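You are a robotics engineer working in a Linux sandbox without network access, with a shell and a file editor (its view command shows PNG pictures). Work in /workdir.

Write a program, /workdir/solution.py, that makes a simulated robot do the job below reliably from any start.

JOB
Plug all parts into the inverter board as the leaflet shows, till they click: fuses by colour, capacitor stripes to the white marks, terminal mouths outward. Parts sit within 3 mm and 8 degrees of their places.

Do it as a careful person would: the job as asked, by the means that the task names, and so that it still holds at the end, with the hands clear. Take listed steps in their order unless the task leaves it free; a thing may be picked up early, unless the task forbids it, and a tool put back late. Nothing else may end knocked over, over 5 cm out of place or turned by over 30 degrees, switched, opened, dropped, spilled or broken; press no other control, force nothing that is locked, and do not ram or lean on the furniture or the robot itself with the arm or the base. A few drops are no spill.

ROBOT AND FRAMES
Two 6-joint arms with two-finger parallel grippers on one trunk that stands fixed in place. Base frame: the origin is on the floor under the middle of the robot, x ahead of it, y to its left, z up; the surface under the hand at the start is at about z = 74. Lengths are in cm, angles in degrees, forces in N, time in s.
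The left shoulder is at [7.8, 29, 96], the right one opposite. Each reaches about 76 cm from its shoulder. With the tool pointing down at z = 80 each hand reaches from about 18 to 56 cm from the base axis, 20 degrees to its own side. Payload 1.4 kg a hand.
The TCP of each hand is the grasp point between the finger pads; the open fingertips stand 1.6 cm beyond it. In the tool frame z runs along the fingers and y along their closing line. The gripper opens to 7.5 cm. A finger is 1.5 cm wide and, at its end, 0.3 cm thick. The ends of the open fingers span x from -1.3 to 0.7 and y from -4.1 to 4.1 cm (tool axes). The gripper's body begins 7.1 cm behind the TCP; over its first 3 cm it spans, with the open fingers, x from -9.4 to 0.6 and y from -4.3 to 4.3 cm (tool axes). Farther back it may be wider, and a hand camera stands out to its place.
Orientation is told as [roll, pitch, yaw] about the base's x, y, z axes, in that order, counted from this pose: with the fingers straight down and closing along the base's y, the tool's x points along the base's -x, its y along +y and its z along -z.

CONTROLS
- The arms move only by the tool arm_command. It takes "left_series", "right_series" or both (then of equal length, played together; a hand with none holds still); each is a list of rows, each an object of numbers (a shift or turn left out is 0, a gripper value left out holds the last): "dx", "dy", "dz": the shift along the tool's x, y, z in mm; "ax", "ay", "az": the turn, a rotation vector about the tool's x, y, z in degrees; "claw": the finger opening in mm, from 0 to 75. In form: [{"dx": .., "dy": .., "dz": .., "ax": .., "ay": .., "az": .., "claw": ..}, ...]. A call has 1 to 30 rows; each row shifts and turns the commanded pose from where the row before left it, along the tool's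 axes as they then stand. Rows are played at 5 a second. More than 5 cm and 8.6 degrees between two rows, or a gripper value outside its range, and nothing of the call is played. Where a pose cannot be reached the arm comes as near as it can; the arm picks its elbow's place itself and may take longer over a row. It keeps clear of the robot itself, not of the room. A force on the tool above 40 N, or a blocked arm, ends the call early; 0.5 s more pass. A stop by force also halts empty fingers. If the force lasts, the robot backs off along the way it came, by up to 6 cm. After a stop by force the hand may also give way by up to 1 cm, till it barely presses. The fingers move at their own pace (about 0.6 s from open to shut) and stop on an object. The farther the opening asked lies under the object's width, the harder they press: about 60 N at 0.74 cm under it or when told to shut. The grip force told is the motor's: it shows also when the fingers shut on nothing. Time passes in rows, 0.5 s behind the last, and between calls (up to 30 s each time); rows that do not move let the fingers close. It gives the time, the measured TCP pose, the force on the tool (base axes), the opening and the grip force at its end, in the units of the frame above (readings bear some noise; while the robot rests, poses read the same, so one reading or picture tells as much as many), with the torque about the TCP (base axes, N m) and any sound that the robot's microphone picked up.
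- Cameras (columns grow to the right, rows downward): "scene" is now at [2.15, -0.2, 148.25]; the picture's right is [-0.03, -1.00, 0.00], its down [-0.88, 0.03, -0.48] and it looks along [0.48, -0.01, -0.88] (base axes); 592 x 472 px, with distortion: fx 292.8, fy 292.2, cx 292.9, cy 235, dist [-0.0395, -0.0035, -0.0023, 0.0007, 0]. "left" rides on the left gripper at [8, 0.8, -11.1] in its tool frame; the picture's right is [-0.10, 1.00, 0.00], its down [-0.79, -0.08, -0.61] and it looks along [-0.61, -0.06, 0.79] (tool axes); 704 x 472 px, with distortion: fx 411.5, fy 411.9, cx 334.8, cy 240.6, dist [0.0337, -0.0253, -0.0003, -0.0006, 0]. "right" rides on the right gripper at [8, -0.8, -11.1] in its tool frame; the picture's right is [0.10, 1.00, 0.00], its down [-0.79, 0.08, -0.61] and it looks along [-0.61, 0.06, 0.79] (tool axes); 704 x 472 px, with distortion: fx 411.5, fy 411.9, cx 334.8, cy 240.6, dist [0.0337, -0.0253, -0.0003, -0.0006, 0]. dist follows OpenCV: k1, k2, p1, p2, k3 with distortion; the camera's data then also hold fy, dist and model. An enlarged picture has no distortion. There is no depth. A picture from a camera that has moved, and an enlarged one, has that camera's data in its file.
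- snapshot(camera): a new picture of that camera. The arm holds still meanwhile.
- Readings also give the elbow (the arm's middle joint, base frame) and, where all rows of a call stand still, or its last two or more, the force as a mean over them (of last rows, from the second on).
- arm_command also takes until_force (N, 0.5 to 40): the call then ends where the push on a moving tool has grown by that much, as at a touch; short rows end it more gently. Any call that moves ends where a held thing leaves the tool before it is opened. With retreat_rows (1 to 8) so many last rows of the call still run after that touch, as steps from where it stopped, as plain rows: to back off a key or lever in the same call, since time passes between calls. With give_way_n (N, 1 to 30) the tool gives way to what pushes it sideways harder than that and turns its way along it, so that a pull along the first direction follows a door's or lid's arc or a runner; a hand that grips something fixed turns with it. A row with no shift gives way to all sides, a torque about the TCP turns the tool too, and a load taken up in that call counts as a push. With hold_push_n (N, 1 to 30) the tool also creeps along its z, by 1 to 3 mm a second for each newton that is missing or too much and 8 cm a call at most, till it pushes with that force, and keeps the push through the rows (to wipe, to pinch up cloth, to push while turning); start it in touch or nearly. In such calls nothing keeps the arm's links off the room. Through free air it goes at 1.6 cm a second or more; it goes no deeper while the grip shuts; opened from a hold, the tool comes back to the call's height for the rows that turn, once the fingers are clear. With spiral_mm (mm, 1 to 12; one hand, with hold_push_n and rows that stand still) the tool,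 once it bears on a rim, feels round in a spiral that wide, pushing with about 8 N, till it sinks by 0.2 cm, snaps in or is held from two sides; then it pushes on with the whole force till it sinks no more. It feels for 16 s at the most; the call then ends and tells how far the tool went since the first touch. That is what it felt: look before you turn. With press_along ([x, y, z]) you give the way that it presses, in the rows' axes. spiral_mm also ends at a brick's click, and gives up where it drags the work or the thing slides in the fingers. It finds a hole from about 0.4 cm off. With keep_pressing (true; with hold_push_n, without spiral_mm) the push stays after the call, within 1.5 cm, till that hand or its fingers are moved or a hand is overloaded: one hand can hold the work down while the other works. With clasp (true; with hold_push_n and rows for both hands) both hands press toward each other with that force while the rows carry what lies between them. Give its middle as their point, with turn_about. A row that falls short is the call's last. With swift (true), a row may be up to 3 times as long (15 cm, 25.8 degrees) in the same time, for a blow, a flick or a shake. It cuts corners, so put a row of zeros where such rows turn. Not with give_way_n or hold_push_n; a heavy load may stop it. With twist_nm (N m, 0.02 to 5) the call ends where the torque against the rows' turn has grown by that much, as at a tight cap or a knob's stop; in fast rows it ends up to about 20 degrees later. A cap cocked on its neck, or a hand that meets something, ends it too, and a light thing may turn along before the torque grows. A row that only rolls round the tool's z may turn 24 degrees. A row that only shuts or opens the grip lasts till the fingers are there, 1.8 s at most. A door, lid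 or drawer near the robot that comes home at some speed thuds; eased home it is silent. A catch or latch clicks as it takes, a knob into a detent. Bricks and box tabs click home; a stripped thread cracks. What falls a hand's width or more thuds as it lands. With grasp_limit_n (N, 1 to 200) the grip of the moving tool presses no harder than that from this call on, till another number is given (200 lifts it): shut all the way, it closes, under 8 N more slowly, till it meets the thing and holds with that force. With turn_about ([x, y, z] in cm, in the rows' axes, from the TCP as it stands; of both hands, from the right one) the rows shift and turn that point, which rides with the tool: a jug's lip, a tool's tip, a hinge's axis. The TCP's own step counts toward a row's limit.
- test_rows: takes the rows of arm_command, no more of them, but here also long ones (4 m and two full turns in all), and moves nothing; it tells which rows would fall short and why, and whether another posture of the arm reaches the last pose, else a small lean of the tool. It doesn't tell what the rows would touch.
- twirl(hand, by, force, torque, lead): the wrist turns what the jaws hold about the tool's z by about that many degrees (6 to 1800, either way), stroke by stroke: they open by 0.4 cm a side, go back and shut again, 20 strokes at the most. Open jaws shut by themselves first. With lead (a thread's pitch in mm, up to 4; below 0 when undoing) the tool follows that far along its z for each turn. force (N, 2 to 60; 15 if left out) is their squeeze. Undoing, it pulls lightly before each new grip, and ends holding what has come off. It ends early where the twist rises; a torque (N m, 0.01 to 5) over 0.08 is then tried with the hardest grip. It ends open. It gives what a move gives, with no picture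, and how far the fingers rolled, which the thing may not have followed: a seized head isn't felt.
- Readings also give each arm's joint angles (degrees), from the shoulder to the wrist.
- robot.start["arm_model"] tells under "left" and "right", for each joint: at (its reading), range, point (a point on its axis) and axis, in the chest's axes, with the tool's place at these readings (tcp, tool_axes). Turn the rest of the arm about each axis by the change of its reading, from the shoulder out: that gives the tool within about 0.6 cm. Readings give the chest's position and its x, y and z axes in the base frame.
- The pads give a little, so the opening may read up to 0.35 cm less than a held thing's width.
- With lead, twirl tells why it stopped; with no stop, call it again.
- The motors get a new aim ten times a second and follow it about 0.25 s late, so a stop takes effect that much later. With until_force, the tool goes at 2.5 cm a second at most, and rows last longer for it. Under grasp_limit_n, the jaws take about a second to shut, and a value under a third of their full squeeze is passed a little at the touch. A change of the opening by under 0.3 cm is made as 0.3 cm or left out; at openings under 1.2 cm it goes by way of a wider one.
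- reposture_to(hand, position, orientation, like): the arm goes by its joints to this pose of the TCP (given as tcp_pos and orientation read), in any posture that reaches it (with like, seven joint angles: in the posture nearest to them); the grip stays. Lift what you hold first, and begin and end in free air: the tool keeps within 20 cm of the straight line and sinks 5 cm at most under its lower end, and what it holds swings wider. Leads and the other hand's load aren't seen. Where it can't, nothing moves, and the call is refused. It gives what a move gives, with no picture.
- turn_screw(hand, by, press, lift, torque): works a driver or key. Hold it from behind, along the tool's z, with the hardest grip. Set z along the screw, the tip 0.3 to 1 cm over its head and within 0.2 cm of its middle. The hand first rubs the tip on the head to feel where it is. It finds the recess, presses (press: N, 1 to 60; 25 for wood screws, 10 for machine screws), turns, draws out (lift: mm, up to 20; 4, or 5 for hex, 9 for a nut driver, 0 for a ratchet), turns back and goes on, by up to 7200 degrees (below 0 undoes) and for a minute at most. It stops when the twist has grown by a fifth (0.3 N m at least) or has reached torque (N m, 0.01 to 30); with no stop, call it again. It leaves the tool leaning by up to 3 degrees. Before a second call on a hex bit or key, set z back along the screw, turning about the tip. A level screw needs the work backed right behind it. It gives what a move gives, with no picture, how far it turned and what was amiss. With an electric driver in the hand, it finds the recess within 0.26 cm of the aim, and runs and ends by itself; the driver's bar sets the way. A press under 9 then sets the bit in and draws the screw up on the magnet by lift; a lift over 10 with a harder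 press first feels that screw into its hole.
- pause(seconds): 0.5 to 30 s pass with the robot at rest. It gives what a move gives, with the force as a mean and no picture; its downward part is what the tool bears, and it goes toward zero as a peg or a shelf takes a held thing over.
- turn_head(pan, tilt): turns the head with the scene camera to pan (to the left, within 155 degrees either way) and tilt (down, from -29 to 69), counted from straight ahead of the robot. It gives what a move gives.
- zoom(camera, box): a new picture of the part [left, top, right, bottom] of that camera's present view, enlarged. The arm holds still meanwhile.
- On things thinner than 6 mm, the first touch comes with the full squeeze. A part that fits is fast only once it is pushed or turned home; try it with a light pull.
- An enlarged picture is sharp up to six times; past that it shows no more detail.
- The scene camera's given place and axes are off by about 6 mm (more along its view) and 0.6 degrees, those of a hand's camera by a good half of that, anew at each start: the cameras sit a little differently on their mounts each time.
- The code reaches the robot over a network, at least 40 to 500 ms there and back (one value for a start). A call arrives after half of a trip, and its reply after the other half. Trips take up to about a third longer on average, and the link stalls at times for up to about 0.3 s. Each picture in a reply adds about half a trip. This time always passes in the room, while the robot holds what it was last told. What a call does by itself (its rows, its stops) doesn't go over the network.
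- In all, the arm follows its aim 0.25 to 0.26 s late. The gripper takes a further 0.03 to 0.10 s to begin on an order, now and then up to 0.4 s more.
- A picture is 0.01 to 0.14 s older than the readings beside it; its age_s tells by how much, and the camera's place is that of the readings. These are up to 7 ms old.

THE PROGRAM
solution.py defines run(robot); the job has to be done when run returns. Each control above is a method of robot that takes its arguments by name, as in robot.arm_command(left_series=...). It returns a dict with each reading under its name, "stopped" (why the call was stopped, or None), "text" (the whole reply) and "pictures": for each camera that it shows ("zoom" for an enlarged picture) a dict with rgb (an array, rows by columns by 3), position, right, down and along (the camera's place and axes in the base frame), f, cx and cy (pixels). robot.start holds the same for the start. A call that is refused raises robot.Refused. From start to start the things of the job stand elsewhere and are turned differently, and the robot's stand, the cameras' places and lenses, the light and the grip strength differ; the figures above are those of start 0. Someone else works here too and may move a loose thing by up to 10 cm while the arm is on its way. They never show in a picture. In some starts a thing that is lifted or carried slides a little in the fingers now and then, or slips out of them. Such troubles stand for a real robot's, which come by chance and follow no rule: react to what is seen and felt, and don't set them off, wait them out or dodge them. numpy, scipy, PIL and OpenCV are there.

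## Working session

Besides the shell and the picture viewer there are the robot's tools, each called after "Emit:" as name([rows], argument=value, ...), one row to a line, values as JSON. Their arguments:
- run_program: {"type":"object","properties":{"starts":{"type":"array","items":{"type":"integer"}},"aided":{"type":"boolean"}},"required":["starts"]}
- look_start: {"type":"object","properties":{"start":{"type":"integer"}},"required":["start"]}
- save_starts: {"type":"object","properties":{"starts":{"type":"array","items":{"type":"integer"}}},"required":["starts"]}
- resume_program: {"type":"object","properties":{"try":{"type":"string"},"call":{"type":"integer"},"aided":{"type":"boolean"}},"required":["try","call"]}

Start 0 reads:
clock: 0.0
left_tcp_pos: [30.26, 14.55, 96.72]
left_orientation: [0.3, -0.7, -0.4]
left_ft_force: [-0.8, 0.2, 0.6]
left_wrist_torque: [0.01, 0.02, 0.01]
left_finger_gap: 7.49
left_grasp_force: 0.1
left_joint angles: [28.7, 11.3, 0.0, 94.9, 73.4, 90.6, 28.3]
left_elbow: [12.3, 26.51, 121.91]
right_tcp_pos: [29.51, -15.27, 102.89]
right_orientation: [0.8, 0.0, 0.6]
right_ft_force: [-0.4, 0.0, 0.0]
right_wrist_torque: [0.0, -0.02, 0.03]
right_finger_gap: 7.49
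right_grasp_force: 0.0
right_joint angles: [27.6, 10.3, 0.0, 82.2, 87.2, 89.3, 27.0]
right_elbow: [12.02, -26.9, 121.99]
chest position: [-0.01, 0.0, 96.0]
chest axes: [[1.0, -0.0004, 0.0], [0.0004, 1.0, 0.0], [0.0, 0.0, 1.0]]
head pan, tilt: [-1.7, 61.6]
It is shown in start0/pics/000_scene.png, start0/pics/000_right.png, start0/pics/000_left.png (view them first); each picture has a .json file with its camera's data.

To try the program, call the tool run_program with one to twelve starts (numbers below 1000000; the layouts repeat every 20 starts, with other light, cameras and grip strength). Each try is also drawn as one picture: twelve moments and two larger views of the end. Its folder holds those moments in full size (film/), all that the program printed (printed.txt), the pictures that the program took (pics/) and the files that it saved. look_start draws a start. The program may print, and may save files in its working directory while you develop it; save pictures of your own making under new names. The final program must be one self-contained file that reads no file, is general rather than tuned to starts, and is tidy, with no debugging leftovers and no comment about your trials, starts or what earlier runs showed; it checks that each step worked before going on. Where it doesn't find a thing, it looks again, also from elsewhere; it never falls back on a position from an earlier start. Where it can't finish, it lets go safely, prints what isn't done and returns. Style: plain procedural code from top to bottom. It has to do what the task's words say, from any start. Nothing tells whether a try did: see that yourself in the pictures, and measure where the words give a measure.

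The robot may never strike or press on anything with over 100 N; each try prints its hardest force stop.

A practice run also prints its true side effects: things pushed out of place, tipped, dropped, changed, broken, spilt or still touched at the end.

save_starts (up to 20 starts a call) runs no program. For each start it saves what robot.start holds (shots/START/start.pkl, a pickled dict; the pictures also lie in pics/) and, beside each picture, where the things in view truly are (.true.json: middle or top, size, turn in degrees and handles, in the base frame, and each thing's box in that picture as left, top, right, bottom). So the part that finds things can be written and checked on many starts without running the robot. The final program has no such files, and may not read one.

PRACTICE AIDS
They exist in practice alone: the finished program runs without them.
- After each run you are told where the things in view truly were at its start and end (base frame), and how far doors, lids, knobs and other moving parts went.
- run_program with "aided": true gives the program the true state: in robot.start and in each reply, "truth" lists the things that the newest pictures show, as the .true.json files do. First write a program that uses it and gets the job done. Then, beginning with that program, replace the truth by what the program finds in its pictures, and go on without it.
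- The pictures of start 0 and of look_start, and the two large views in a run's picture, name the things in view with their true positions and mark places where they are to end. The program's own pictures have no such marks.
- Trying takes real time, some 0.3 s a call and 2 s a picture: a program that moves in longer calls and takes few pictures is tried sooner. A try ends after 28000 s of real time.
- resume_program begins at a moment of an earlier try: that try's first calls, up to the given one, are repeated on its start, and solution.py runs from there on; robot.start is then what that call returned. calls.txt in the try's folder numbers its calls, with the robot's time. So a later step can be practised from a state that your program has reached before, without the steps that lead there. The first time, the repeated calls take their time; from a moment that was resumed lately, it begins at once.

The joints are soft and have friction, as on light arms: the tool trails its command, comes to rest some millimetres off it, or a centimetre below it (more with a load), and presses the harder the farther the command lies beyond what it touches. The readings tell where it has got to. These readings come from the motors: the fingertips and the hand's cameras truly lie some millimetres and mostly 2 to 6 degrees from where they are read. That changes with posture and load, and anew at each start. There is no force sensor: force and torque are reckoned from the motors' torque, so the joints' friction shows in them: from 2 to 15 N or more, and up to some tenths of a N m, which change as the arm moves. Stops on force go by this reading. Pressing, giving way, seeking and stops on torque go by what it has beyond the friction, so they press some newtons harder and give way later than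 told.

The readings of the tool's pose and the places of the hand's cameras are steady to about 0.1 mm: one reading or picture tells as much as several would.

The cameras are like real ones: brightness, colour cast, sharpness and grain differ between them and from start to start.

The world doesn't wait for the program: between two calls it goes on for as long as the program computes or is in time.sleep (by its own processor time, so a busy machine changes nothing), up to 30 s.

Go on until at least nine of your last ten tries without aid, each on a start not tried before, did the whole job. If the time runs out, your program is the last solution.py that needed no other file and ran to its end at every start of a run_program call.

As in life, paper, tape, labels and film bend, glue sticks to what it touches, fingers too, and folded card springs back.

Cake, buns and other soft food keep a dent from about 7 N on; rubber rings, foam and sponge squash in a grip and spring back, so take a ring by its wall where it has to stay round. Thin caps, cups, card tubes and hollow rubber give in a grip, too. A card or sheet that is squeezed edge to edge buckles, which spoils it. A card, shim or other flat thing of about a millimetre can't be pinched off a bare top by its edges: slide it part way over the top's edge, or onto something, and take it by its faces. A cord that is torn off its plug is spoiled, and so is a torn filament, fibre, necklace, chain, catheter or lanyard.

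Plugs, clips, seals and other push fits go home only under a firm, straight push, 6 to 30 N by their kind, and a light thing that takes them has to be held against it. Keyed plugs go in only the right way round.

```bash
cd /workdir; ls -laR . | head -50; nproc; free -g; python3 -c "import cv2, numpy, scipy; print(cv2.__version__, numpy.__version__, scipy.__version__)"; python3 --version
```

```text
.:
total 16
drwxr-xr-x  4 agent agent 4096 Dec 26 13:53 .
drwxr-xr-x 22 root  root  4096 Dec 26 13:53 ..
drwxr-xr-x  2 agent agent 4096 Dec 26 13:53 pics
drwxr-xr-x  3 agent agent 4096 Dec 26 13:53 start0

./pics:
total 8
drwxr-xr-x 2 agent agent 4096 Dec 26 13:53 .
drwxr-xr-x 4 agent agent 4096 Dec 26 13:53 ..

./start0:
total 12
drwxr-xr-x 3 agent agent 4096 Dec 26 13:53 .
drwxr-xr-x 4 agent agent 4096 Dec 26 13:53 ..
drwxr-xr-x 2 agent agent 4096 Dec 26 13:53 pics

./start0/pics:
total 1232
drwxr-xr-x 2 agent agent   4096 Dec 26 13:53 .
drwxr-xr-x 3 agent agent   4096 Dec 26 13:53 ..
-rw-r--r-- 1 agent agent    274 Jan  1  1970 000_left.json
-rw-r--r-- 1 agent agent 458619 Jan  1  1970 000_left.png
-rw-r--r-- 1 agent agent    275 Jan  1  1970 000_right.json
-rw-r--r-- 1 agent agent 436056 Jan  1  1970 000_right.png
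-rw-r--r-- 1 agent agent    273 Jan  1  1970 000_scene.json
-rw-r--r-- 1 agent agent 343392 Jan  1  1970 000_scene.png
2
               total        used        free      shared  buff/cache   available
Mem:               3           0           3           0           0           3
Swap:              0           0           0
4.12.0 2.3.5 1.16.1
Python 3.13.15
```

View /workdir/start0/pics/000_scene.png

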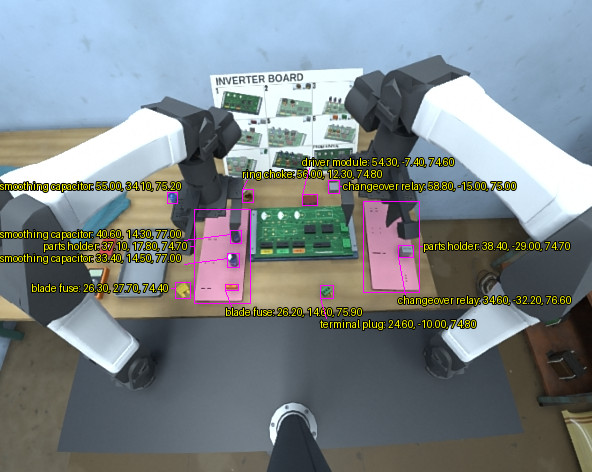

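View /workdir/start0/pics/000_right.png

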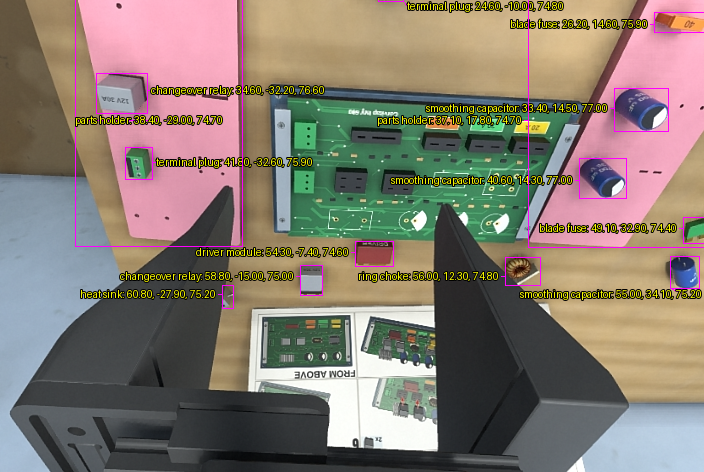

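View /workdir/start0/pics/000_left.png

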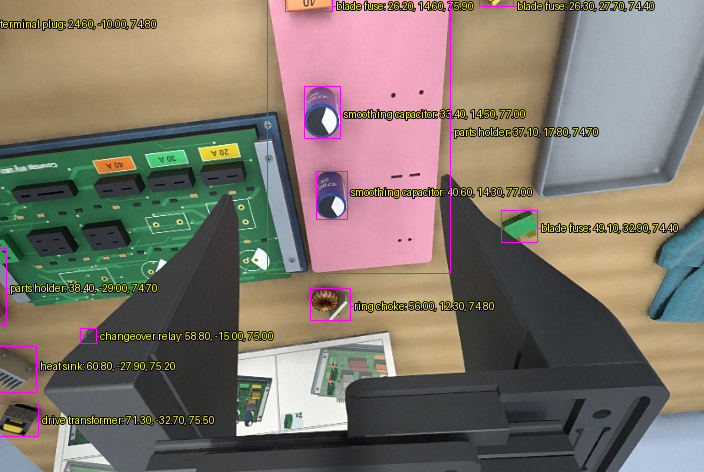

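Emit:
save_starts(starts=[0,1,2,3,4,5,6,7,8,9,10,11,12,13,14,15,16,17,18,19])

```text
shots/0: start.pkl, pics/000_scene.true.json, pics/000_right.true.json, pics/000_left.true.json
shots/1: start.pkl, pics/000_scene.true.json, pics/000_right.true.json, pics/000_left.true.json
shots/2: start.pkl, pics/000_scene.true.json, pics/000_right.true.json, pics/000_left.true.json
shots/3: start.pkl, pics/000_scene.true.json, pics/000_right.true.json, pics/000_left.true.json
shots/4: start.pkl, pics/000_scene.true.json, pics/000_right.true.json, pics/000_left.true.json
shots/5: start.pkl, pics/000_scene.true.json, pics/000_right.true.json, pics/000_left.true.json
shots/6: start.pkl, pics/000_scene.true.json, pics/000_right.true.json, pics/000_left.true.json
shots/7: start.pkl, pics/000_scene.true.json, pics/000_right.true.json, pics/000_left.true.json
shots/8: start.pkl, pics/000_scene.true.json, pics/000_right.true.json, pics/000_left.true.json
shots/9: start.pkl, pics/000_scene.true.json, pics/000_right.true.json, pics/000_left.true.json
shots/10: start.pkl, pics/000_scene.true.json, pics/000_right.true.json, pics/000_left.true.json
shots/11: start.pkl, pics/000_scene.true.json, pics/000_right.true.json, pics/000_left.true.json
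shots/12: start.pkl, pics/000_scene.true.json, pics/000_right.true.json, pics/000_left.true.json
shots/13: start.pkl, pics/000_scene.true.json, pics/000_right.true.json, pics/000_left.true.json
shots/14: start.pkl, pics/000_scene.true.json, pics/000_right.true.json, pics/000_left.true.json
shots/15: start.pkl, pics/000_scene.true.json, pics/000_right.true.json, pics/000_left.true.json
shots/16: start.pkl, pics/000_scene.true.json, pics/000_right.true.json, pics/000_left.true.json
shots/17: start.pkl, pics/000_scene.true.json, pics/000_right.true.json, pics/000_left.true.json
shots/18: start.pkl, pics/000_scene.true.json, pics/000_right.true.json, pics/000_left.true.json
shots/19: start.pkl, pics/000_scene.true.json, pics/000_right.true.json, pics/000_left.true.json
```

```bash
cd /workdir; cat start0/pics/*.json; ls shots shots/0 shots/0/pics
```

```text
{"position": [22.25, 15.31, 107.7], "right": [0.1049, 0.9945, 0.0067], "down": [0.7782, -0.0862, 0.6221], "along": [0.6193, -0.06, -0.7829], "f": 411.5, "cx": 334.8, "cy": 240.6, "fy": 411.9, "dist": [0.0337, -0.0253, -0.0003, -0.0006, 0], "model": "radial", "age_s": 0.034}{"position": [21.54, -16.26, 113.93], "right": [-0.1073, 0.9942, 0.0127], "down": [0.7855, 0.077, 0.6141], "along": [0.6095, 0.076, -0.7891], "f": 411.5, "cx": 334.8, "cy": 240.6, "fy": 411.9, "dist": [0.0337, -0.0253, -0.0003, -0.0006, 0], "model": "radial", "age_s": 0.036}{"position": [2.15, -0.2, 148.25], "right": [-0.03, -0.9996, 0.0], "down": [-0.8793, 0.0264, -0.4755], "along": [0.4753, -0.0143, -0.8797], "f": 292.8, "cx": 292.9, "cy": 235.0, "fy": 292.2, "dist": [-0.0395, -0.0035, -0.0023, 0.0007, 0], "model": "radial", "age_s": 0.032}shots:
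0
1
10
11
12
13
14
15
16
17
18
19
2
3
4
5
6
7
8
9

shots/0:
pics
start.pkl

shots/0/pics:
000_left.json
000_left.png
000_left.true.json
000_right.json
000_right.png
000_right.true.json
000_scene.json
000_scene.png
000_scene.true.json
```

```bash
cd /workdir; cat shots/0/pics/000_scene.true.json; echo; cat shots/0/pics/000_right.true.json; echo; python3 -c "
import pickle
d=pickle.load(open('shots/0/start.pkl','rb'))
for k,v in d.items():
    if k=='pictures':
        for c,p in v.items(): print(c,{a:(b if a!='rgb' else b.shape) for a,b in p.items()})
    else: print(k,v)
"
```

```text
{"time_s": 0.0, "things": [{"name": "smoothing capacitor", "centre": [55.0, 34.1, 75.2], "size": [2.5, 2.5, 4.7], "yaw": -141.0, "tilt": 90, "foot_top_z": [74.0, 76.5], "box": [167, 192, 177, 203]}, {"name": "smoothing capacitor", "centre": [33.4, 14.5, 77.0], "size": [2.5, 2.5, 4.7], "yaw": -91.0, "tilt": 0, "foot_top_z": [74.7, 79.4], "box": [227, 253, 239, 267]}, {"name": "smoothing capacitor", "centre": [40.6, 14.3, 77.0], "size": [2.5, 2.5, 4.7], "yaw": -91.0, "tilt": 0, "foot_top_z": [74.7, 79.4], "box": [230, 230, 241, 243]}, {"name": "heat sink", "centre": [60.8, -27.9, 75.2], "size": [4.6, 2.4, 4.2], "yaw": 28.0, "tilt": 90, "foot_top_z": [74.0, 76.4]}, {"name": "drive transformer", "centre": [71.3, -32.7, 75.5], "size": [3.6, 3.0, 3.7], "yaw": -133.0, "tilt": 90, "foot_top_z": [74.0, 77.0]}, {"name": "ring choke", "centre": [56.0, 12.3, 74.8], "size": [3.4, 1.6, 4.2], "yaw": -39.0, "tilt": 91, "foot_top_z": [73.9, 75.6], "box": [242, 189, 253, 202]}, {"name": "changeover relay", "centre": [58.8, -15.0, 75.0], "size": [2.8, 2.1, 4.1], "yaw": -89.0, "tilt": 90, "foot_top_z": [74.0, 76.1], "box": [328, 180, 339, 193]}, {"name": "changeover relay", "centre": [34.6, -32.2, 76.6], "size":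 [2.8, 2.1, 4.1], "yaw": -94.0, "tilt": 0, "foot_top_z": [74.6, 78.7], "box": [398, 245, 413, 257]}, {"name": "blade fuse", "centre": [26.3, 27.7, 74.4], "size": [2.9, 0.9, 3.3], "yaw": 128.0, "tilt": 87, "foot_top_z": [73.8, 74.9], "box": [175, 282, 190, 298]}, {"name": "blade fuse", "centre": [49.1, 32.9, 74.4], "size": [2.9, 0.9, 3.3], "yaw": -65.0, "tilt": 87, "foot_top_z": [73.8, 74.9]}, {"name": "blade fuse", "centre": [26.2, 14.6, 75.9], "size": [2.9, 0.9, 3.3], "yaw": -91.0, "tilt": 0, "foot_top_z": [74.3, 77.6], "box": [225, 284, 238, 290]}, {"name": "driver module", "centre": [54.3, -7.4, 74.6], "size": [4.4, 1.2, 3.5], "yaw": -89.0, "tilt": 90, "foot_top_z": [74.0, 75.2], "box": [302, 194, 317, 205]}, {"name": "terminal plug", "centre": [41.8, -32.6, 75.9], "size": [1.6, 2.4, 2.7], "yaw": -94.0, "tilt": 0, "foot_top_z": [74.6, 77.3]}, {"name": "terminal plug", "centre": [24.6, -10.0, 74.8], "size": [1.6, 2.4, 2.7], "yaw": -144.0, "tilt": 90, "foot_top_z": [74.0, 75.6], "box": [320, 285, 333, 298]}, {"name": "parts holder", "centre": [37.1, 17.8, 74.7], "size": [12.4, 28.0, 1.4], "yaw": -91.0, "tilt": 0, "foot_top_z": [74.0, 75.4], "box": [194, 209, 250, 303]}, {"name": "parts holder", "centre": [38.4, -29.0, 74.7], "size": [12.4, 28.0, 1.4], "yaw": -94.0, "tilt": 0, "foot_top_z": [74.0, 75.4], "box": [363, 201, 419, 292]}]}
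{"time_s": 0.0, "things": [{"name": "smoothing capacitor", "centre": [55.0, 34.1, 75.2], "size": [2.5, 2.5, 4.7], "yaw": -141.0, "tilt": 90, "foot_top_z": [74.0, 76.5], "box": [670, 256, 699, 288]}, {"name": "smoothing capacitor", "centre": [33.4, 14.5, 77.0], "size": [2.5, 2.5, 4.7], "yaw": -91.0, "tilt": 0, "foot_top_z": [74.7, 79.4], "box": [614, 88, 668, 131]}, {"name": "smoothing capacitor", "centre": [40.6, 14.3, 77.0], "size": [2.5, 2.5, 4.7], "yaw": -91.0, "tilt": 0, "foot_top_z": [74.7, 79.4], "box": [579, 158, 626, 198]}, {"name": "heat sink", "centre": [60.8, -27.9, 75.2], "size": [4.6, 2.4, 4.2], "yaw": 28.0, "tilt": 90, "foot_top_z": [74.0, 76.4], "box": [222, 285, 233, 308]}, {"name": "drive transformer", "centre": [71.3, -32.7, 75.5], "size": [3.6, 3.0, 3.7], "yaw": -133.0, "tilt": 90, "foot_top_z": [74.0, 77.0]}, {"name": "ring choke", "centre": [56.0, 12.3, 74.8], "size": [3.4, 1.6, 4.2], "yaw": -39.0, "tilt": 91, "foot_top_z": [73.9, 75.6], "box": [505, 257, 540, 285]}, {"name": "changeover relay", "centre": [58.8, -15.0, 75.0], "size": [2.8, 2.1, 4.1], "yaw": -89.0, "tilt": 90, "foot_top_z": [74.0, 76.1], "box": [300, 265, 322, 295]}, {"name": "changeover relay", "centre": [34.6, -32.2, 76.6], "size": [2.8, 2.1, 4.1], "yaw": -94.0, "tilt": 0, "foot_top_z": [74.6, 78.7], "box": [96, 73, 147, 113]}, {"name": "blade fuse", "centre": [26.3, 27.7, 74.4], "size": [2.9, 0.9, 3.3], "yaw": 128.0, "tilt": 87, "foot_top_z": [73.8, 74.9]}, {"name": "blade fuse", "centre": [49.1, 32.9, 74.4], "size": [2.9, 0.9, 3.3], "yaw": -65.0, "tilt": 87, "foot_top_z": [73.8, 74.9], "box": [683, 217, 709, 243]}, {"name": "blade fuse", "centre": [26.2, 14.6, 75.9], "size": [2.9, 0.9, 3.3], "yaw": -91.0, "tilt": 0, "foot_top_z": [74.3, 77.6], "box": [654, 12, 707, 32]}, {"name":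 "driver module", "centre": [54.3, -7.4, 74.6], "size": [4.4, 1.2, 3.5], "yaw": -89.0, "tilt": 90, "foot_top_z": [74.0, 75.2], "box": [355, 241, 393, 266]}, {"name": "terminal plug", "centre": [41.8, -32.6, 75.9], "size": [1.6, 2.4, 2.7], "yaw": -94.0, "tilt": 0, "foot_top_z": [74.6, 77.3], "box": [125, 147, 152, 179]}, {"name": "terminal plug", "centre": [24.6, -10.0, 74.8], "size": [1.6, 2.4, 2.7], "yaw": -144.0, "tilt": 90, "foot_top_z": [74.0, 75.6], "box": [378, -11, 403, 1]}, {"name": "parts holder", "centre": [37.1, 17.8, 74.7], "size": [12.4, 28.0, 1.4], "yaw": -91.0, "tilt": 0, "foot_top_z": [74.0, 75.4], "box": [528, -12, 709, 247]}, {"name": "parts holder", "centre": [38.4, -29.0, 74.7], "size": [12.4, 28.0, 1.4], "yaw": -94.0, "tilt": 0, "foot_top_z": [74.0, 75.4], "box": [75, -12, 242, 246]}]}
stopped None
text clock: 0.0
left_tcp_pos: [30.26, 14.55, 96.72]
left_orientation: [0.3, -0.7, -0.4]
left_ft_force: [-0.8, 0.2, 0.6]
left_wrist_torque: [0.01, 0.02, 0.01]
left_finger_gap: 7.49
left_grasp_force: 0.1
left_joint angles: [28.7, 11.3, 0.0, 94.9, 73.4, 90.6, 28.3]
left_elbow: [12.3, 26.51, 121.91]
right_tcp_pos: [29.51, -15.27, 102.89]
right_orientation: [0.8, 0.0, 0.6]
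right_ft_force: [-0.4, 0.0, 0.0]
right_wrist_torque: [0.0, -0.02, 0.03]
right_finger_gap: 7.49
right_grasp_force: 0.0
right_joint angles: [27.6, 10.3, 0.0, 82.2, 87.2, 89.3, 27.0]
right_elbow: [12.02, -26.9, 121.99]
chest position: [-0.01, 0.0, 96.0]
chest axes: [[1.0, -0.0004, 0.0], [0.0004, 1.0, 0.0], [0.0, 0.0, 1.0]]
head pan, tilt: [-1.7, 61.6]
clock 0.0
left_tcp_pos [30.26, 14.55, 96.72]
left_orientation [0.3, -0.7, -0.4]
left_ft_force [-0.8, 0.2, 0.6]
left_wrist_torque [0.01, 0.02, 0.01]
left_finger_gap 7.49
left_grasp_force 0.1
left_joint angles [28.7, 11.3, 0.0, 94.9, 73.4, 90.6, 28.3]
left_elbow [12.3, 26.51, 121.91]
right_tcp_pos [29.51, -15.27, 102.89]
right_orientation [0.8, 0.0, 0.6]
right_ft_force [-0.4, 0.0, 0.0]
right_wrist_torque [0.0, -0.02, 0.03]
right_finger_gap 7.49
right_grasp_force 0.0
right_joint angles [27.6, 10.3, 0.0, 82.2, 87.2, 89.3, 27.0]
right_elbow [12.02, -26.9, 121.99]
chest position [-0.01, 0.0, 96.0]
chest axes [[1.0, -0.0004, 0.0], [0.0004, 1.0, 0.0], [0.0, 0.0, 1.0]]
head pan, tilt [-1.7, 61.6]
scene {'position': array([  2.15,  -0.2 , 148.25]), 'right': array([-0.03  , -0.9996,  0.    ]), 'down': array([-0.8793,  0.0264, -0.4755]), 'along': array([ 0.4753, -0.0143, -0.8797]), 'f': 292.8, 'cx': 292.9, 'cy': 235.0, 'fy': 292.2, 'dist': array([-0.0395, -0.0035, -0.0023,  0.0007,  0.    ]), 'model': 'radial', 'age_s': 0.032, 'rgb': (472, 592, 3)}
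right {'position': array([ 21.54, -16.26, 113.93]), 'right': array([-0.1073,  0.9942,  0.0127]), 'down': array([0.7855, 0.077 , 0.6141]), 'along': array([ 0.6095,  0.076 , -0.7891]), 'f': 411.5, 'cx': 334.8, 'cy': 240.6, 'fy': 411.9, 'dist': array([ 0.0337, -0.0253, -0.0003, -0.0006,  0.    ]), 'model': 'radial', 'age_s': 0.036, 'rgb': (472, 704, 3)}
left {'position': array([ 22.25,  15.31, 107.7 ]), 'right': array([0.1049, 0.9945, 0.0067]), 'down': array([ 0.7782, -0.0862,  0.6221]), 'along': array([ 0.6193, -0.06  , -0.7829]), 'f': 411.5, 'cx': 334.8, 'cy': 240.6, 'fy': 411.9, 'dist': array([ 0.0337, -0.0253, -0.0003, -0.0006,  0.    ]), 'model': 'radial', 'age_s': 0.034, 'rgb': (472, 704, 3)}
arm_model {'left': {'at': [28.67, 11.32, 0.0, 94.89, 73.36, 90.59, 28.27], 'range': [[-148.0, 173.0], [-88.0, 118.0], [0.0, 0.0], [2.0, 175.0], [-88.0, 88.0], [2.0, 178.0], [-118.0, 118.0]], 'point': [[6.0, 30.0, -4.09], [7.75, 29.04, 0.0], [7.75, 29.04, 0.0], [12.3, 26.55, 25.89], [34.41, 14.46, 24.81], [37.93, 12.54, 17.44], [34.5, 14.46, 13.88]], 'axis': [[0.0, 0.0, -1.0], [0.4798, 0.8774, 0.0], [0.0, 0.0, 0.0], [0.4798, 0.8774, 0.0], [0.4798, 0.8774, 0.0], [0.8774, -0.4798, 0.0076], [-0.0116, -0.0054, 0.9999]], 'slides': [False, False, False, False, False, False, False], 'tcp': [30.25, 14.56, 0.73], 'tool_axes': [[-0.9999, 0.007, -0.0116], [0.007, 1.0, 0.0055], [0.0116, 0.0054, -0.9999]]}, 'right': {'at': [27.58, 10.32, 0.0, 82.16, 87.19, 89.32, 27.0], 'range': [[-148.0, 173.0], [-88.0, 118.0], [0.0, 0.0], [2.0, 175.0], [-88.0, 88.0], [2.0, 178.0], [-118.0, 118.0]], 'point': [[6.0, -30.0, -4.09], [7.77, -29.07, 0.0], [7.77, -29.07, 0.0], [11.96, -26.88, 25.97], [33.89, -15.43, 30.91], [37.43, -13.58, 23.53], [33.93, -15.36, 19.98]], 'axis': [[0.0, 0.0, 1.0], [-0.463, 0.8864,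 0.0], [0.0, 0.0, 0.0], [-0.463, 0.8864, 0.0], [-0.463, 0.8864, 0.0], [-0.8863, -0.463, -0.0057], [-0.0004, 0.0132, -0.9999]], 'slides': [False, False, False, False, False, False, False], 'tcp': [29.52, -15.24, 6.88], 'tool_axes': [[-1.0, -0.0102, 0.0003], [-0.0102, 0.9999, 0.0132], [-0.0004, 0.0132, -0.9999]]}}
```

Emit:
look_start(start=1)

```text
clock: 0.0
left_tcp_pos: [34.93, 24.59, 96.65]
left_orientation: [0.3, -0.4, -0.2]
left_ft_force: [-0.9, 0.3, 0.5]
left_wrist_torque: [0.01, 0.01, -0.01]
left_finger_gap: 7.5
left_grasp_force: 0.0
left_joint angles: [9.4, 14.1, 0.0, 91.8, 73.9, 90.4, 9.2]
left_elbow: [14.32, 28.59, 121.59]
right_tcp_pos: [26.77, -3.91, 96.75]
right_orientation: [0.8, 0.2, 0.7]
right_ft_force: [-0.1, -0.4, 1.1]
right_wrist_torque: [0.03, 0.0, 0.0]
right_finger_gap: 7.5
right_grasp_force: 0.0
right_joint angles: [45.8, 19.7, 0.0, 84.3, 75.6, 89.3, 45.0]
right_elbow: [13.6, -22.21, 120.89]
chest position: [-0.01, 0.01, 95.99]
chest axes: [[1.0, -0.0004, 0.0], [0.0004, 1.0, 0.0], [0.0, 0.0, 1.0]]
head pan, tilt: [14.0, 60.5]
pictures: runs/002_start1/pics/000_scene.png, runs/002_start1/pics/000_right.png, runs/002_start1/pics/000_left.png
```

View /workdir/runs/002_start1/pics/000_scene.png

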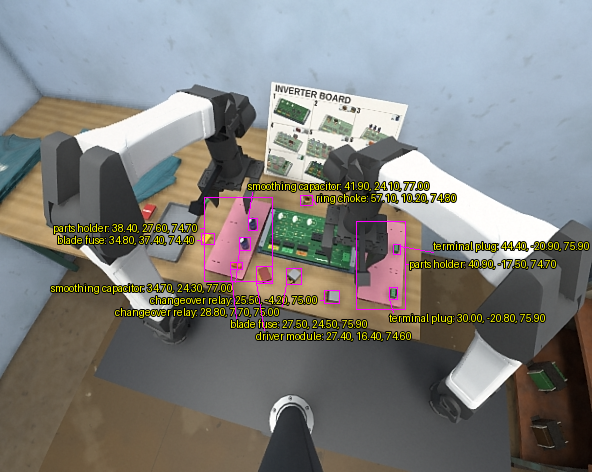

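```bash
cd /workdir; mkdir -p tmp; python3 -c "
import cv2, numpy as np
for g in range(0,20,4):
    ims=[cv2.resize(cv2.imread(f'shots/{i}/pics/000_scene.png')[40:340,60:560],None,fx=1.7,fy=1.7,interpolation=cv2.INTER_CUBIC) for i in range(g,g+4)]
    cv2.imwrite(f'tmp/sc{g}.png',np.vstack([np.hstack(ims[:2]),np.hstack(ims[2:])]))
"
python3 -c "
import json
for i in range(20):
    T={}
    for c in ['scene','left','right']:
        for t in json.load(open(f'shots/{i}/pics/000_{c}.true.json'))['things']:
            T[(t['name'],tuple(t['centre']))]=t
    print('---',i,len(T))
    if i<5:
      for k,t in sorted(T.items()): print('  ',t['name'],t['centre'],t['size'],t['yaw'],t['tilt'])
"
```

```text
--- 0 16
   blade fuse [26.2, 14.6, 75.9] [2.9, 0.9, 3.3] -91.0 0
   blade fuse [26.3, 27.7, 74.4] [2.9, 0.9, 3.3] 128.0 87
   blade fuse [49.1, 32.9, 74.4] [2.9, 0.9, 3.3] -65.0 87
   changeover relay [34.6, -32.2, 76.6] [2.8, 2.1, 4.1] -94.0 0
   changeover relay [58.8, -15.0, 75.0] [2.8, 2.1, 4.1] -89.0 90
   drive transformer [71.3, -32.7, 75.5] [3.6, 3.0, 3.7] -133.0 90
   driver module [54.3, -7.4, 74.6] [4.4, 1.2, 3.5] -89.0 90
   heat sink [60.8, -27.9, 75.2] [4.6, 2.4, 4.2] 28.0 90
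   parts holder [37.1, 17.8, 74.7] [12.4, 28.0, 1.4] -91.0 0
   parts holder [38.4, -29.0, 74.7] [12.4, 28.0, 1.4] -94.0 0
   ring choke [56.0, 12.3, 74.8] [3.4, 1.6, 4.2] -39.0 91
   smoothing capacitor [33.4, 14.5, 77.0] [2.5, 2.5, 4.7] -91.0 0
   smoothing capacitor [40.6, 14.3, 77.0] [2.5, 2.5, 4.7] -91.0 0
   smoothing capacitor [55.0, 34.1, 75.2] [2.5, 2.5, 4.7] -141.0 90
   terminal plug [24.6, -10.0, 74.8] [1.6, 2.4, 2.7] -144.0 90
   terminal plug [41.8, -32.6, 75.9] [1.6, 2.4, 2.7] -94.0 0
--- 1 16
   blade fuse [27.5, 24.5, 75.9] [2.9, 0.9, 3.3] -92.0 0
   blade fuse [34.8, 37.4, 74.4] [2.9, 0.9, 3.3] 166.0 87
   blade fuse [48.5, 44.7, 74.4] [2.9, 0.9, 3.3] -22.0 87
   changeover relay [25.5, -4.2, 75.0] [2.8, 2.1, 4.1] 6.0 90
   changeover relay [28.8, 7.7, 75.0] [2.8, 2.1, 4.1] 64.0 90
   drive transformer [61.8, -21.5, 75.5] [3.6, 3.0, 3.7] 130.0 90
   driver module [27.4, 16.4, 74.6] [4.4, 1.2, 3.5] 36.0 90
   heat sink [56.2, -5.1, 75.2] [4.6, 2.4, 4.2] 2.0 90
   parts holder [38.4, 27.6, 74.7] [12.4, 28.0, 1.4] -92.0 0
   parts holder [40.9, -17.5, 74.7] [12.4, 28.0, 1.4] -90.0 0
   ring choke [57.1, 10.2, 74.8] [3.4, 1.6, 4.2] 21.0 91
   smoothing capacitor [34.7, 24.3, 77.0] [2.5, 2.5, 4.7] -92.0 0
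   smoothing capacitor [41.9, 24.1, 77.0] [2.5, 2.5, 4.7] -92.0 0
   smoothing capacitor [65.2, 32.8, 75.2] [2.5, 2.5, 4.7] 64.0 90
   terminal plug [30.0, -20.8, 75.9] [1.6, 2.4, 2.7] -90.0 0
   terminal plug [44.4, -20.9, 75.9] [1.6, 2.4, 2.7] -90.0 0
--- 2 16
   blade fuse [25.7, 4.7, 74.4] [2.9, 0.9, 3.3] 62.0 87
   blade fuse [29.7, 18.6, 75.9] [2.9, 0.9, 3.3] -90.0 0
   blade fuse [53.9, 26.8, 74.4] [2.9, 0.9, 3.3] 126.0 87
   changeover relay [54.0, -19.6, 75.0] [2.8, 2.1, 4.1] -93.0 90
   changeover relay [56.5, 4.8, 75.0] [2.8, 2.1, 4.1] 75.0 90
   drive transformer [29.4, -10.0, 75.5] [3.6, 3.0, 3.7] -174.0 90
   driver module [55.7, -6.0, 74.6] [4.4, 1.2, 3.5] 87.0 90
   heat sink [58.8, -30.4, 75.2] [4.6, 2.4, 4.2] 80.0 90
   parts holder [39.8, -34.1, 74.7] [12.4, 28.0, 1.4] -93.0 0
   parts holder [40.5, 15.2, 74.7] [12.4, 28.0, 1.4] -90.0 0
   ring choke [33.3, 24.6, 74.8] [3.4, 1.6, 4.2] 78.0 91
   smoothing capacitor [36.9, 11.8, 77.0] [2.5, 2.5, 4.7] -90.0 0
   smoothing capacitor [44.1, 11.8, 77.0] [2.5, 2.5, 4.7] -90.0 0
   smoothing capacitor [60.5, 14.2, 75.2] [2.5, 2.5, 4.7] -82.0 90
   terminal plug [28.8, -36.9, 75.9] [1.6, 2.4, 2.7] -93.0 0
   terminal plug [43.2, -37.8, 75.9] [1.6, 2.4, 2.7] -93.0 0
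--- 3 16
   blade fuse [25.6, 14.1, 74.4] [2.9, 0.9, 3.3] -137.0 87
   blade fuse [29.7, 28.6, 75.9] [2.9, 0.9, 3.3] -90.0 0
   blade fuse [36.6, 35.5, 74.4] [2.9, 0.9, 3.3] 57.0 87
   changeover relay [30.1, -11.3, 75.0] [2.8, 2.1, 4.1] -144.0 90
   changeover relay [57.8, -19.4, 75.0] [2.8, 2.1, 4.1] -110.0 90
   drive transformer [73.2, -25.2, 75.5] [3.6, 3.0, 3.7] -169.0 90
   driver module [34.5, -20.7, 76.4] [4.4, 1.2, 3.5] -85.0 0
   heat sink [55.5, -10.1, 75.2] [4.6, 2.4, 4.2] 71.0 90
   parts holder [38.4, -23.8, 74.7] [12.4, 28.0, 1.4] -85.0 0
   parts holder [40.5, 25.2, 74.7] [12.4, 28.0, 1.4] -90.0 0
   ring choke [28.5, 1.6, 74.8] [3.4, 1.6, 4.2] 37.0 91
   smoothing capacitor [30.9, 15.3, 75.2] [2.5, 2.5, 4.7] 156.0 90
   smoothing capacitor [44.1, 21.8, 77.0] [2.5, 2.5, 4.7] -90.0 0
   smoothing capacitor [51.3, 28.6, 77.0] [2.5, 2.5, 4.7] -90.0 0
   terminal plug [28.0, -28.2, 75.9] [1.6, 2.4, 2.7] -85.0 0
   terminal plug [42.3, -26.9, 75.9] [1.6, 2.4, 2.7] -85.0 0
--- 4 16
   blade fuse [23.3, 4.3, 74.4] [2.9, 0.9, 3.3] 98.0 87
   blade fuse [25.8, 25.0, 75.9] [2.9, 0.9, 3.3] -89.0 0
   blade fuse [40.2, 25.3, 75.9] [2.9, 0.9, 3.3] -89.0 0
   changeover relay [30.6, -33.1, 76.6] [2.8, 2.1, 4.1] -94.0 0
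   changeover relay [57.7, -34.7, 75.0] [2.8, 2.1, 4.1] -87.0 90
   drive transformer [38.2, -26.8, 76.5] [3.6, 3.0, 3.7] -94.0 0
   driver module [21.3, -2.9, 74.6] [4.4, 1.2, 3.5] -13.0 90
   heat sink [54.3, -19.0, 75.2] [4.6, 2.4, 4.2] 22.0 90
   parts holder [34.4, -29.9, 74.7] [12.4, 28.0, 1.4] -94.0 0
   parts holder [36.7, 21.9, 74.7] [12.4, 28.0, 1.4] -89.0 0
   ring choke [51.1, 7.2, 74.8] [3.4, 1.6, 4.2] 0.0 91
   smoothing capacitor [33.1, 18.4, 77.0] [2.5, 2.5, 4.7] -89.0 0
   smoothing capacitor [40.3, 18.5, 77.0] [2.5, 2.5, 4.7] -89.0 0
   smoothing capacitor [57.7, 19.8, 75.2] [2.5, 2.5, 4.7] 34.0 90
   terminal plug [19.9, -16.5, 74.8] [1.6, 2.4, 2.7] -76.0 90
   terminal plug [50.2, 1.5, 74.8] [1.6, 2.4, 2.7] -94.0 90
--- 5 16
--- 6 16
--- 7 16
--- 8 16
--- 9 16
--- 10 16
--- 11 16
--- 12 16
--- 13 16
--- 14 16
--- 15 16
--- 16 16
--- 17 16
--- 18 16
--- 19 16
```

View /workdir/tmp/sc0.png

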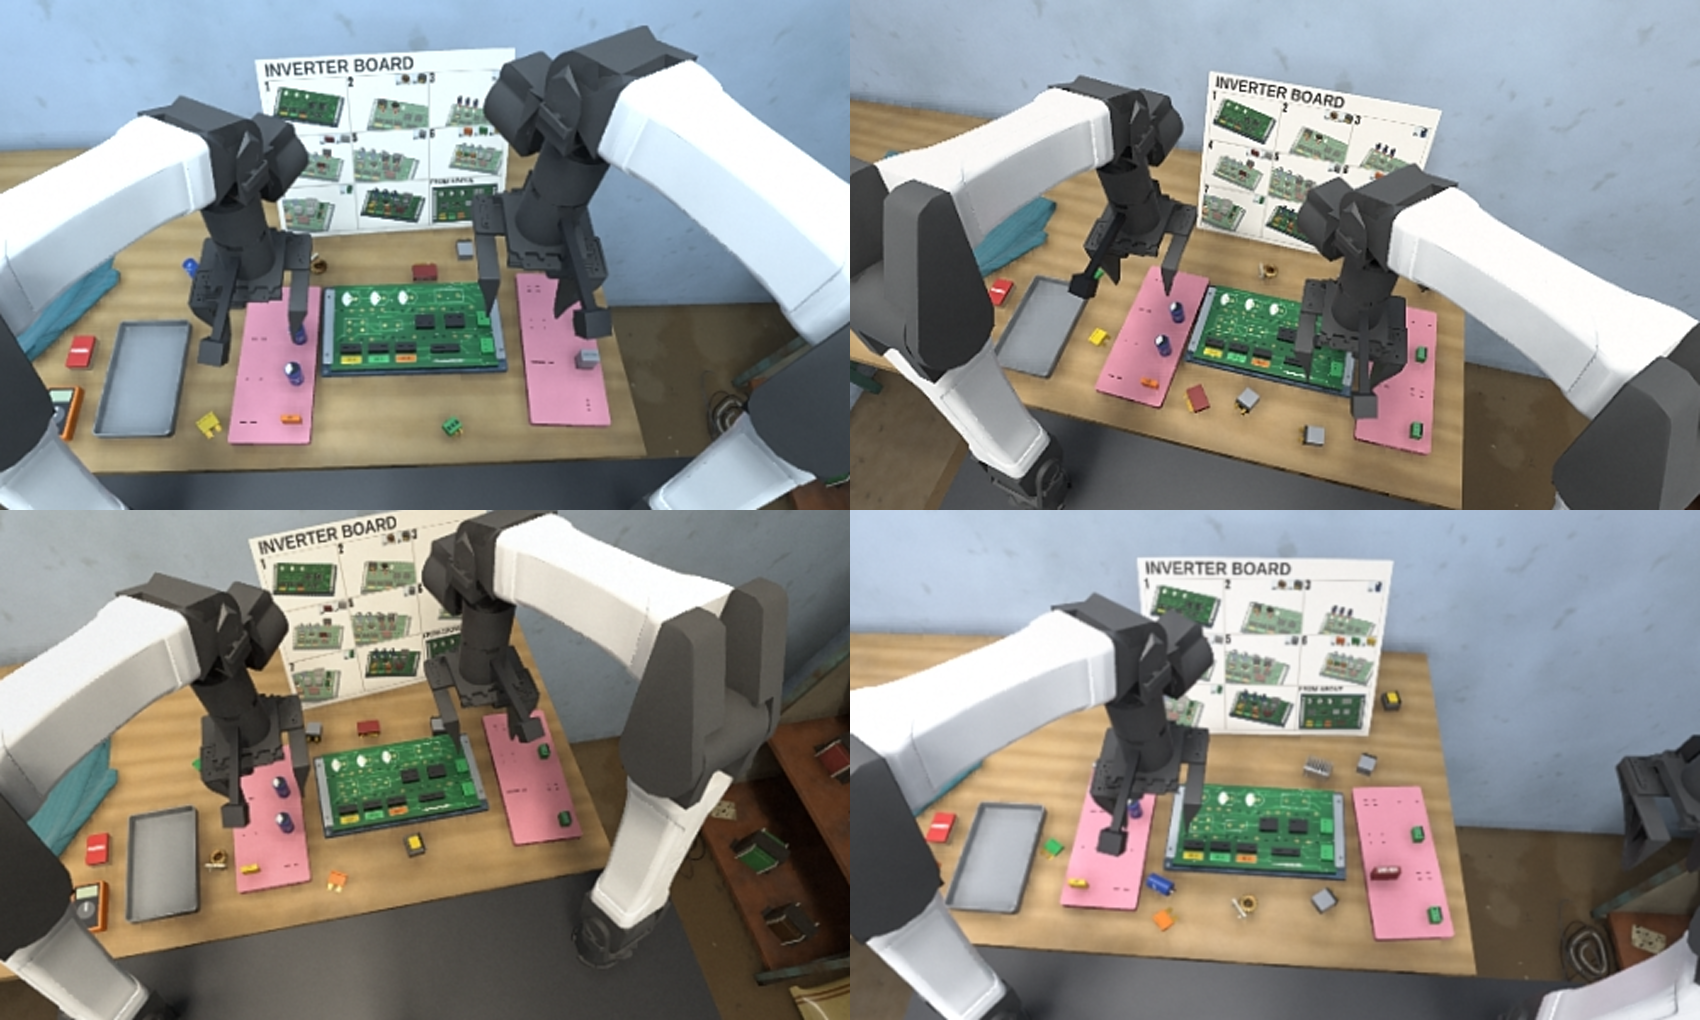

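```bash
cd /workdir; python3 -c "
import json, numpy as np
import pickle
allp=[]
for i in range(20):
    T={}
    for c in ['scene','left','right']:
        for t in json.load(open(f'shots/{i}/pics/000_{c}.true.json'))['things']:
            T[(t['name'],tuple(t['centre']))]=t
    d=pickle.load(open(f'shots/{i}/start.pkl','rb'))
    s=''
    for k,t in sorted(T.items()):
        if t['name']=='parts holder': s+=' H(%.0f,%.0f,%.0f)'%(t['centre'][0],t['centre'][1],t['yaw'])
    for k,t in sorted(T.items()):
        if t['name']!='parts holder':
            if t['tilt']>40: s+=' %s(%.0f,%.0f)'%(t['name'].split()[-1][:4],t['centre'][0],t['centre'][1])
    s+=' | up:'
    for k,t in sorted(T.items()):
        if t['name']!='parts holder':
            if t['tilt']<=40: s+=' %s'%(t['name'].split()[-1][:4])
    print(i,s, 'z',set(t['foot_top_z'][0] for t in T.values() if t['name']=='parts holder'),d['chest position'])
"
```

```text
0  H(37,18,-91) H(38,-29,-94) fuse(26,28) fuse(49,33) rela(59,-15) tran(71,-33) modu(54,-7) sink(61,-28) chok(56,12) capa(55,34) plug(25,-10) | up: fuse rela capa capa plug z {74.0} [-0.01, 0.0, 96.0]
1  H(38,28,-92) H(41,-18,-90) fuse(35,37) fuse(48,45) rela(26,-4) rela(29,8) tran(62,-22) modu(27,16) sink(56,-5) chok(57,10) capa(65,33) | up: fuse capa capa plug plug z {74.0} [-0.01, 0.01, 95.99]
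2  H(40,-34,-93) H(40,15,-90) fuse(26,5) fuse(54,27) rela(54,-20) rela(56,5) tran(29,-10) modu(56,-6) sink(59,-30) chok(33,25) capa(60,14) | up: fuse capa capa plug plug z {74.0} [0.0, 0.0, 96.0]
3  H(38,-24,-85) H(40,25,-90) fuse(26,14) fuse(37,36) rela(30,-11) rela(58,-19) tran(73,-25) sink(56,-10) chok(28,2) capa(31,15) | up: fuse modu capa capa plug plug z {74.0} [-0.01, -0.0, 95.99]
4  H(34,-30,-94) H(37,22,-89) fuse(23,4) rela(58,-35) modu(21,-3) sink(54,-19) chok(51,7) capa(58,20) plug(20,-16) plug(50,2) | up: fuse fuse rela tran capa capa z {74.0} [0.0, 0.02, 96.0]
5  H(38,17,-86) H(39,-31,-90) fuse(30,29) fuse(54,32) rela(29,-13) rela(58,-27) tran(30,-4) modu(54,-19) sink(57,-12) chok(57,19) capa(65,28) | up: fuse capa capa plug plug z {74.0} [-0.01, -0.01, 96.0]
6  fuse(62,26) rela(37,-24) tran(33,-15) modu(37,-6) sink(63,-1) chok(42,25) capa(62,10) plug(29,-22) | up: fuse fuse tin mult capa capa plug tray z set() [-0.01, -0.01, 95.98]
7  H(44,-28,-100) H(47,19,-90) fuse(28,24) fuse(30,17) rela(62,4) tran(36,-5) modu(58,-14) sink(76,-26) chok(55,37) capa(32,6) capa(54,30) | up: fuse rela capa plug plug z {74.0} [0.01, -0.0, 96.02]
8  H(34,-30,-99) H(36,20,-90) fuse(27,30) rela(52,-4) rela(54,-22) tran(55,-16) modu(22,-16) sink(60,-32) chok(21,0) capa(42,13) capa(55,27) | up: fuse fuse capa plug plug z {74.0} [-0.01, 0.0, 96.0]
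9  fuse(24,4) fuse(51,25) rela(25,-21) rela(58,-14) modu(32,-4) sink(58,-5) chok(63,16) capa(39,7) | up: fuse tin mult capa capa plug plug tray z set() [0.01, -0.02, 96.0]
10  H(39,-25,-98) H(42,26,-90) rela(55,7) rela(59,-13) sink(29,-10) chok(25,-2) capa(28,14) | up: fuse fuse fuse tran modu capa capa plug plug z {74.0} [0.01, -0.0, 96.0]
11  H(39,-34,-99) H(40,15,-90) fuse(30,6) rela(56,-20) rela(57,-5) tran(68,-25) modu(26,-16) chok(32,-6) capa(52,27) plug(26,-9) | up: fuse fuse sink capa capa plug z {74.0} [0.0, 0.0, 96.0]
12  rela(26,-4) rela(55,-10) tran(59,-3) modu(31,4) sink(25,-18) chok(52,30) capa(65,28) | up: fuse fuse fuse mult capa capa plug plug tray z set() [-0.02, -0.0, 96.0]
13  H(36,-26,-90) H(38,25,-88) fuse(19,8) rela(26,4) rela(54,-0) tran(53,-14) modu(54,-30) sink(67,-21) chok(19,3) capa(52,39) plug(28,-9) plug(44,-18) | up: fuse fuse capa capa z {74.0} [0.0, 0.0, 95.99]
14  fuse(31,11) rela(31,-13) rela(44,-39) modu(62,-2) sink(62,-11) chok(30,-2) capa(47,14) capa(64,32) plug(32,-19) | up: fuse fuse tran mult capa plug tray z set() [0.01, 0.0, 95.98]
15  fuse(31,7) fuse(46,36) rela(29,-9) tran(56,-8) sink(25,3) chok(54,40) capa(62,29) | up: fuse rela modu mult capa capa plug plug tray z set() [-0.0, -0.01, 96.01]
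16  H(34,28,-81) H(34,-20,-90) fuse(23,40) rela(52,-2) rela(52,11) tran(57,-24) modu(25,11) chok(53,18) capa(60,33) | up: fuse sink capa capa plug plug tray z {74.0} [0.01, 0.0, 96.0]
17  H(40,-30,-86) H(42,20,-91) fuse(49,32) rela(56,-16) rela(57,-5) modu(31,-18) sink(61,-30) chok(27,-1) plug(27,-10) | up: fuse fuse tran capa capa capa plug z {74.0} [0.0, -0.0, 96.02]
18  H(34,-26,-93) H(37,24,-93) fuse(27,34) fuse(44,35) rela(49,-14) rela(62,-26) tran(22,4) modu(55,-25) sink(24,-13) chok(23,13) capa(58,32) plug(22,-6) | up: fuse capa capa plug z {74.0} [0.01, -0.01, 96.0]
19  H(40,-23,-89) H(46,25,-90) fuse(33,34) fuse(65,32) rela(35,-12) rela(62,-1) tran(59,-14) modu(32,-4) sink(61,-23) chok(33,4) capa(67,24) | up: fuse capa capa plug plug z {74.0} [-0.0, 0.01, 96.0]
```

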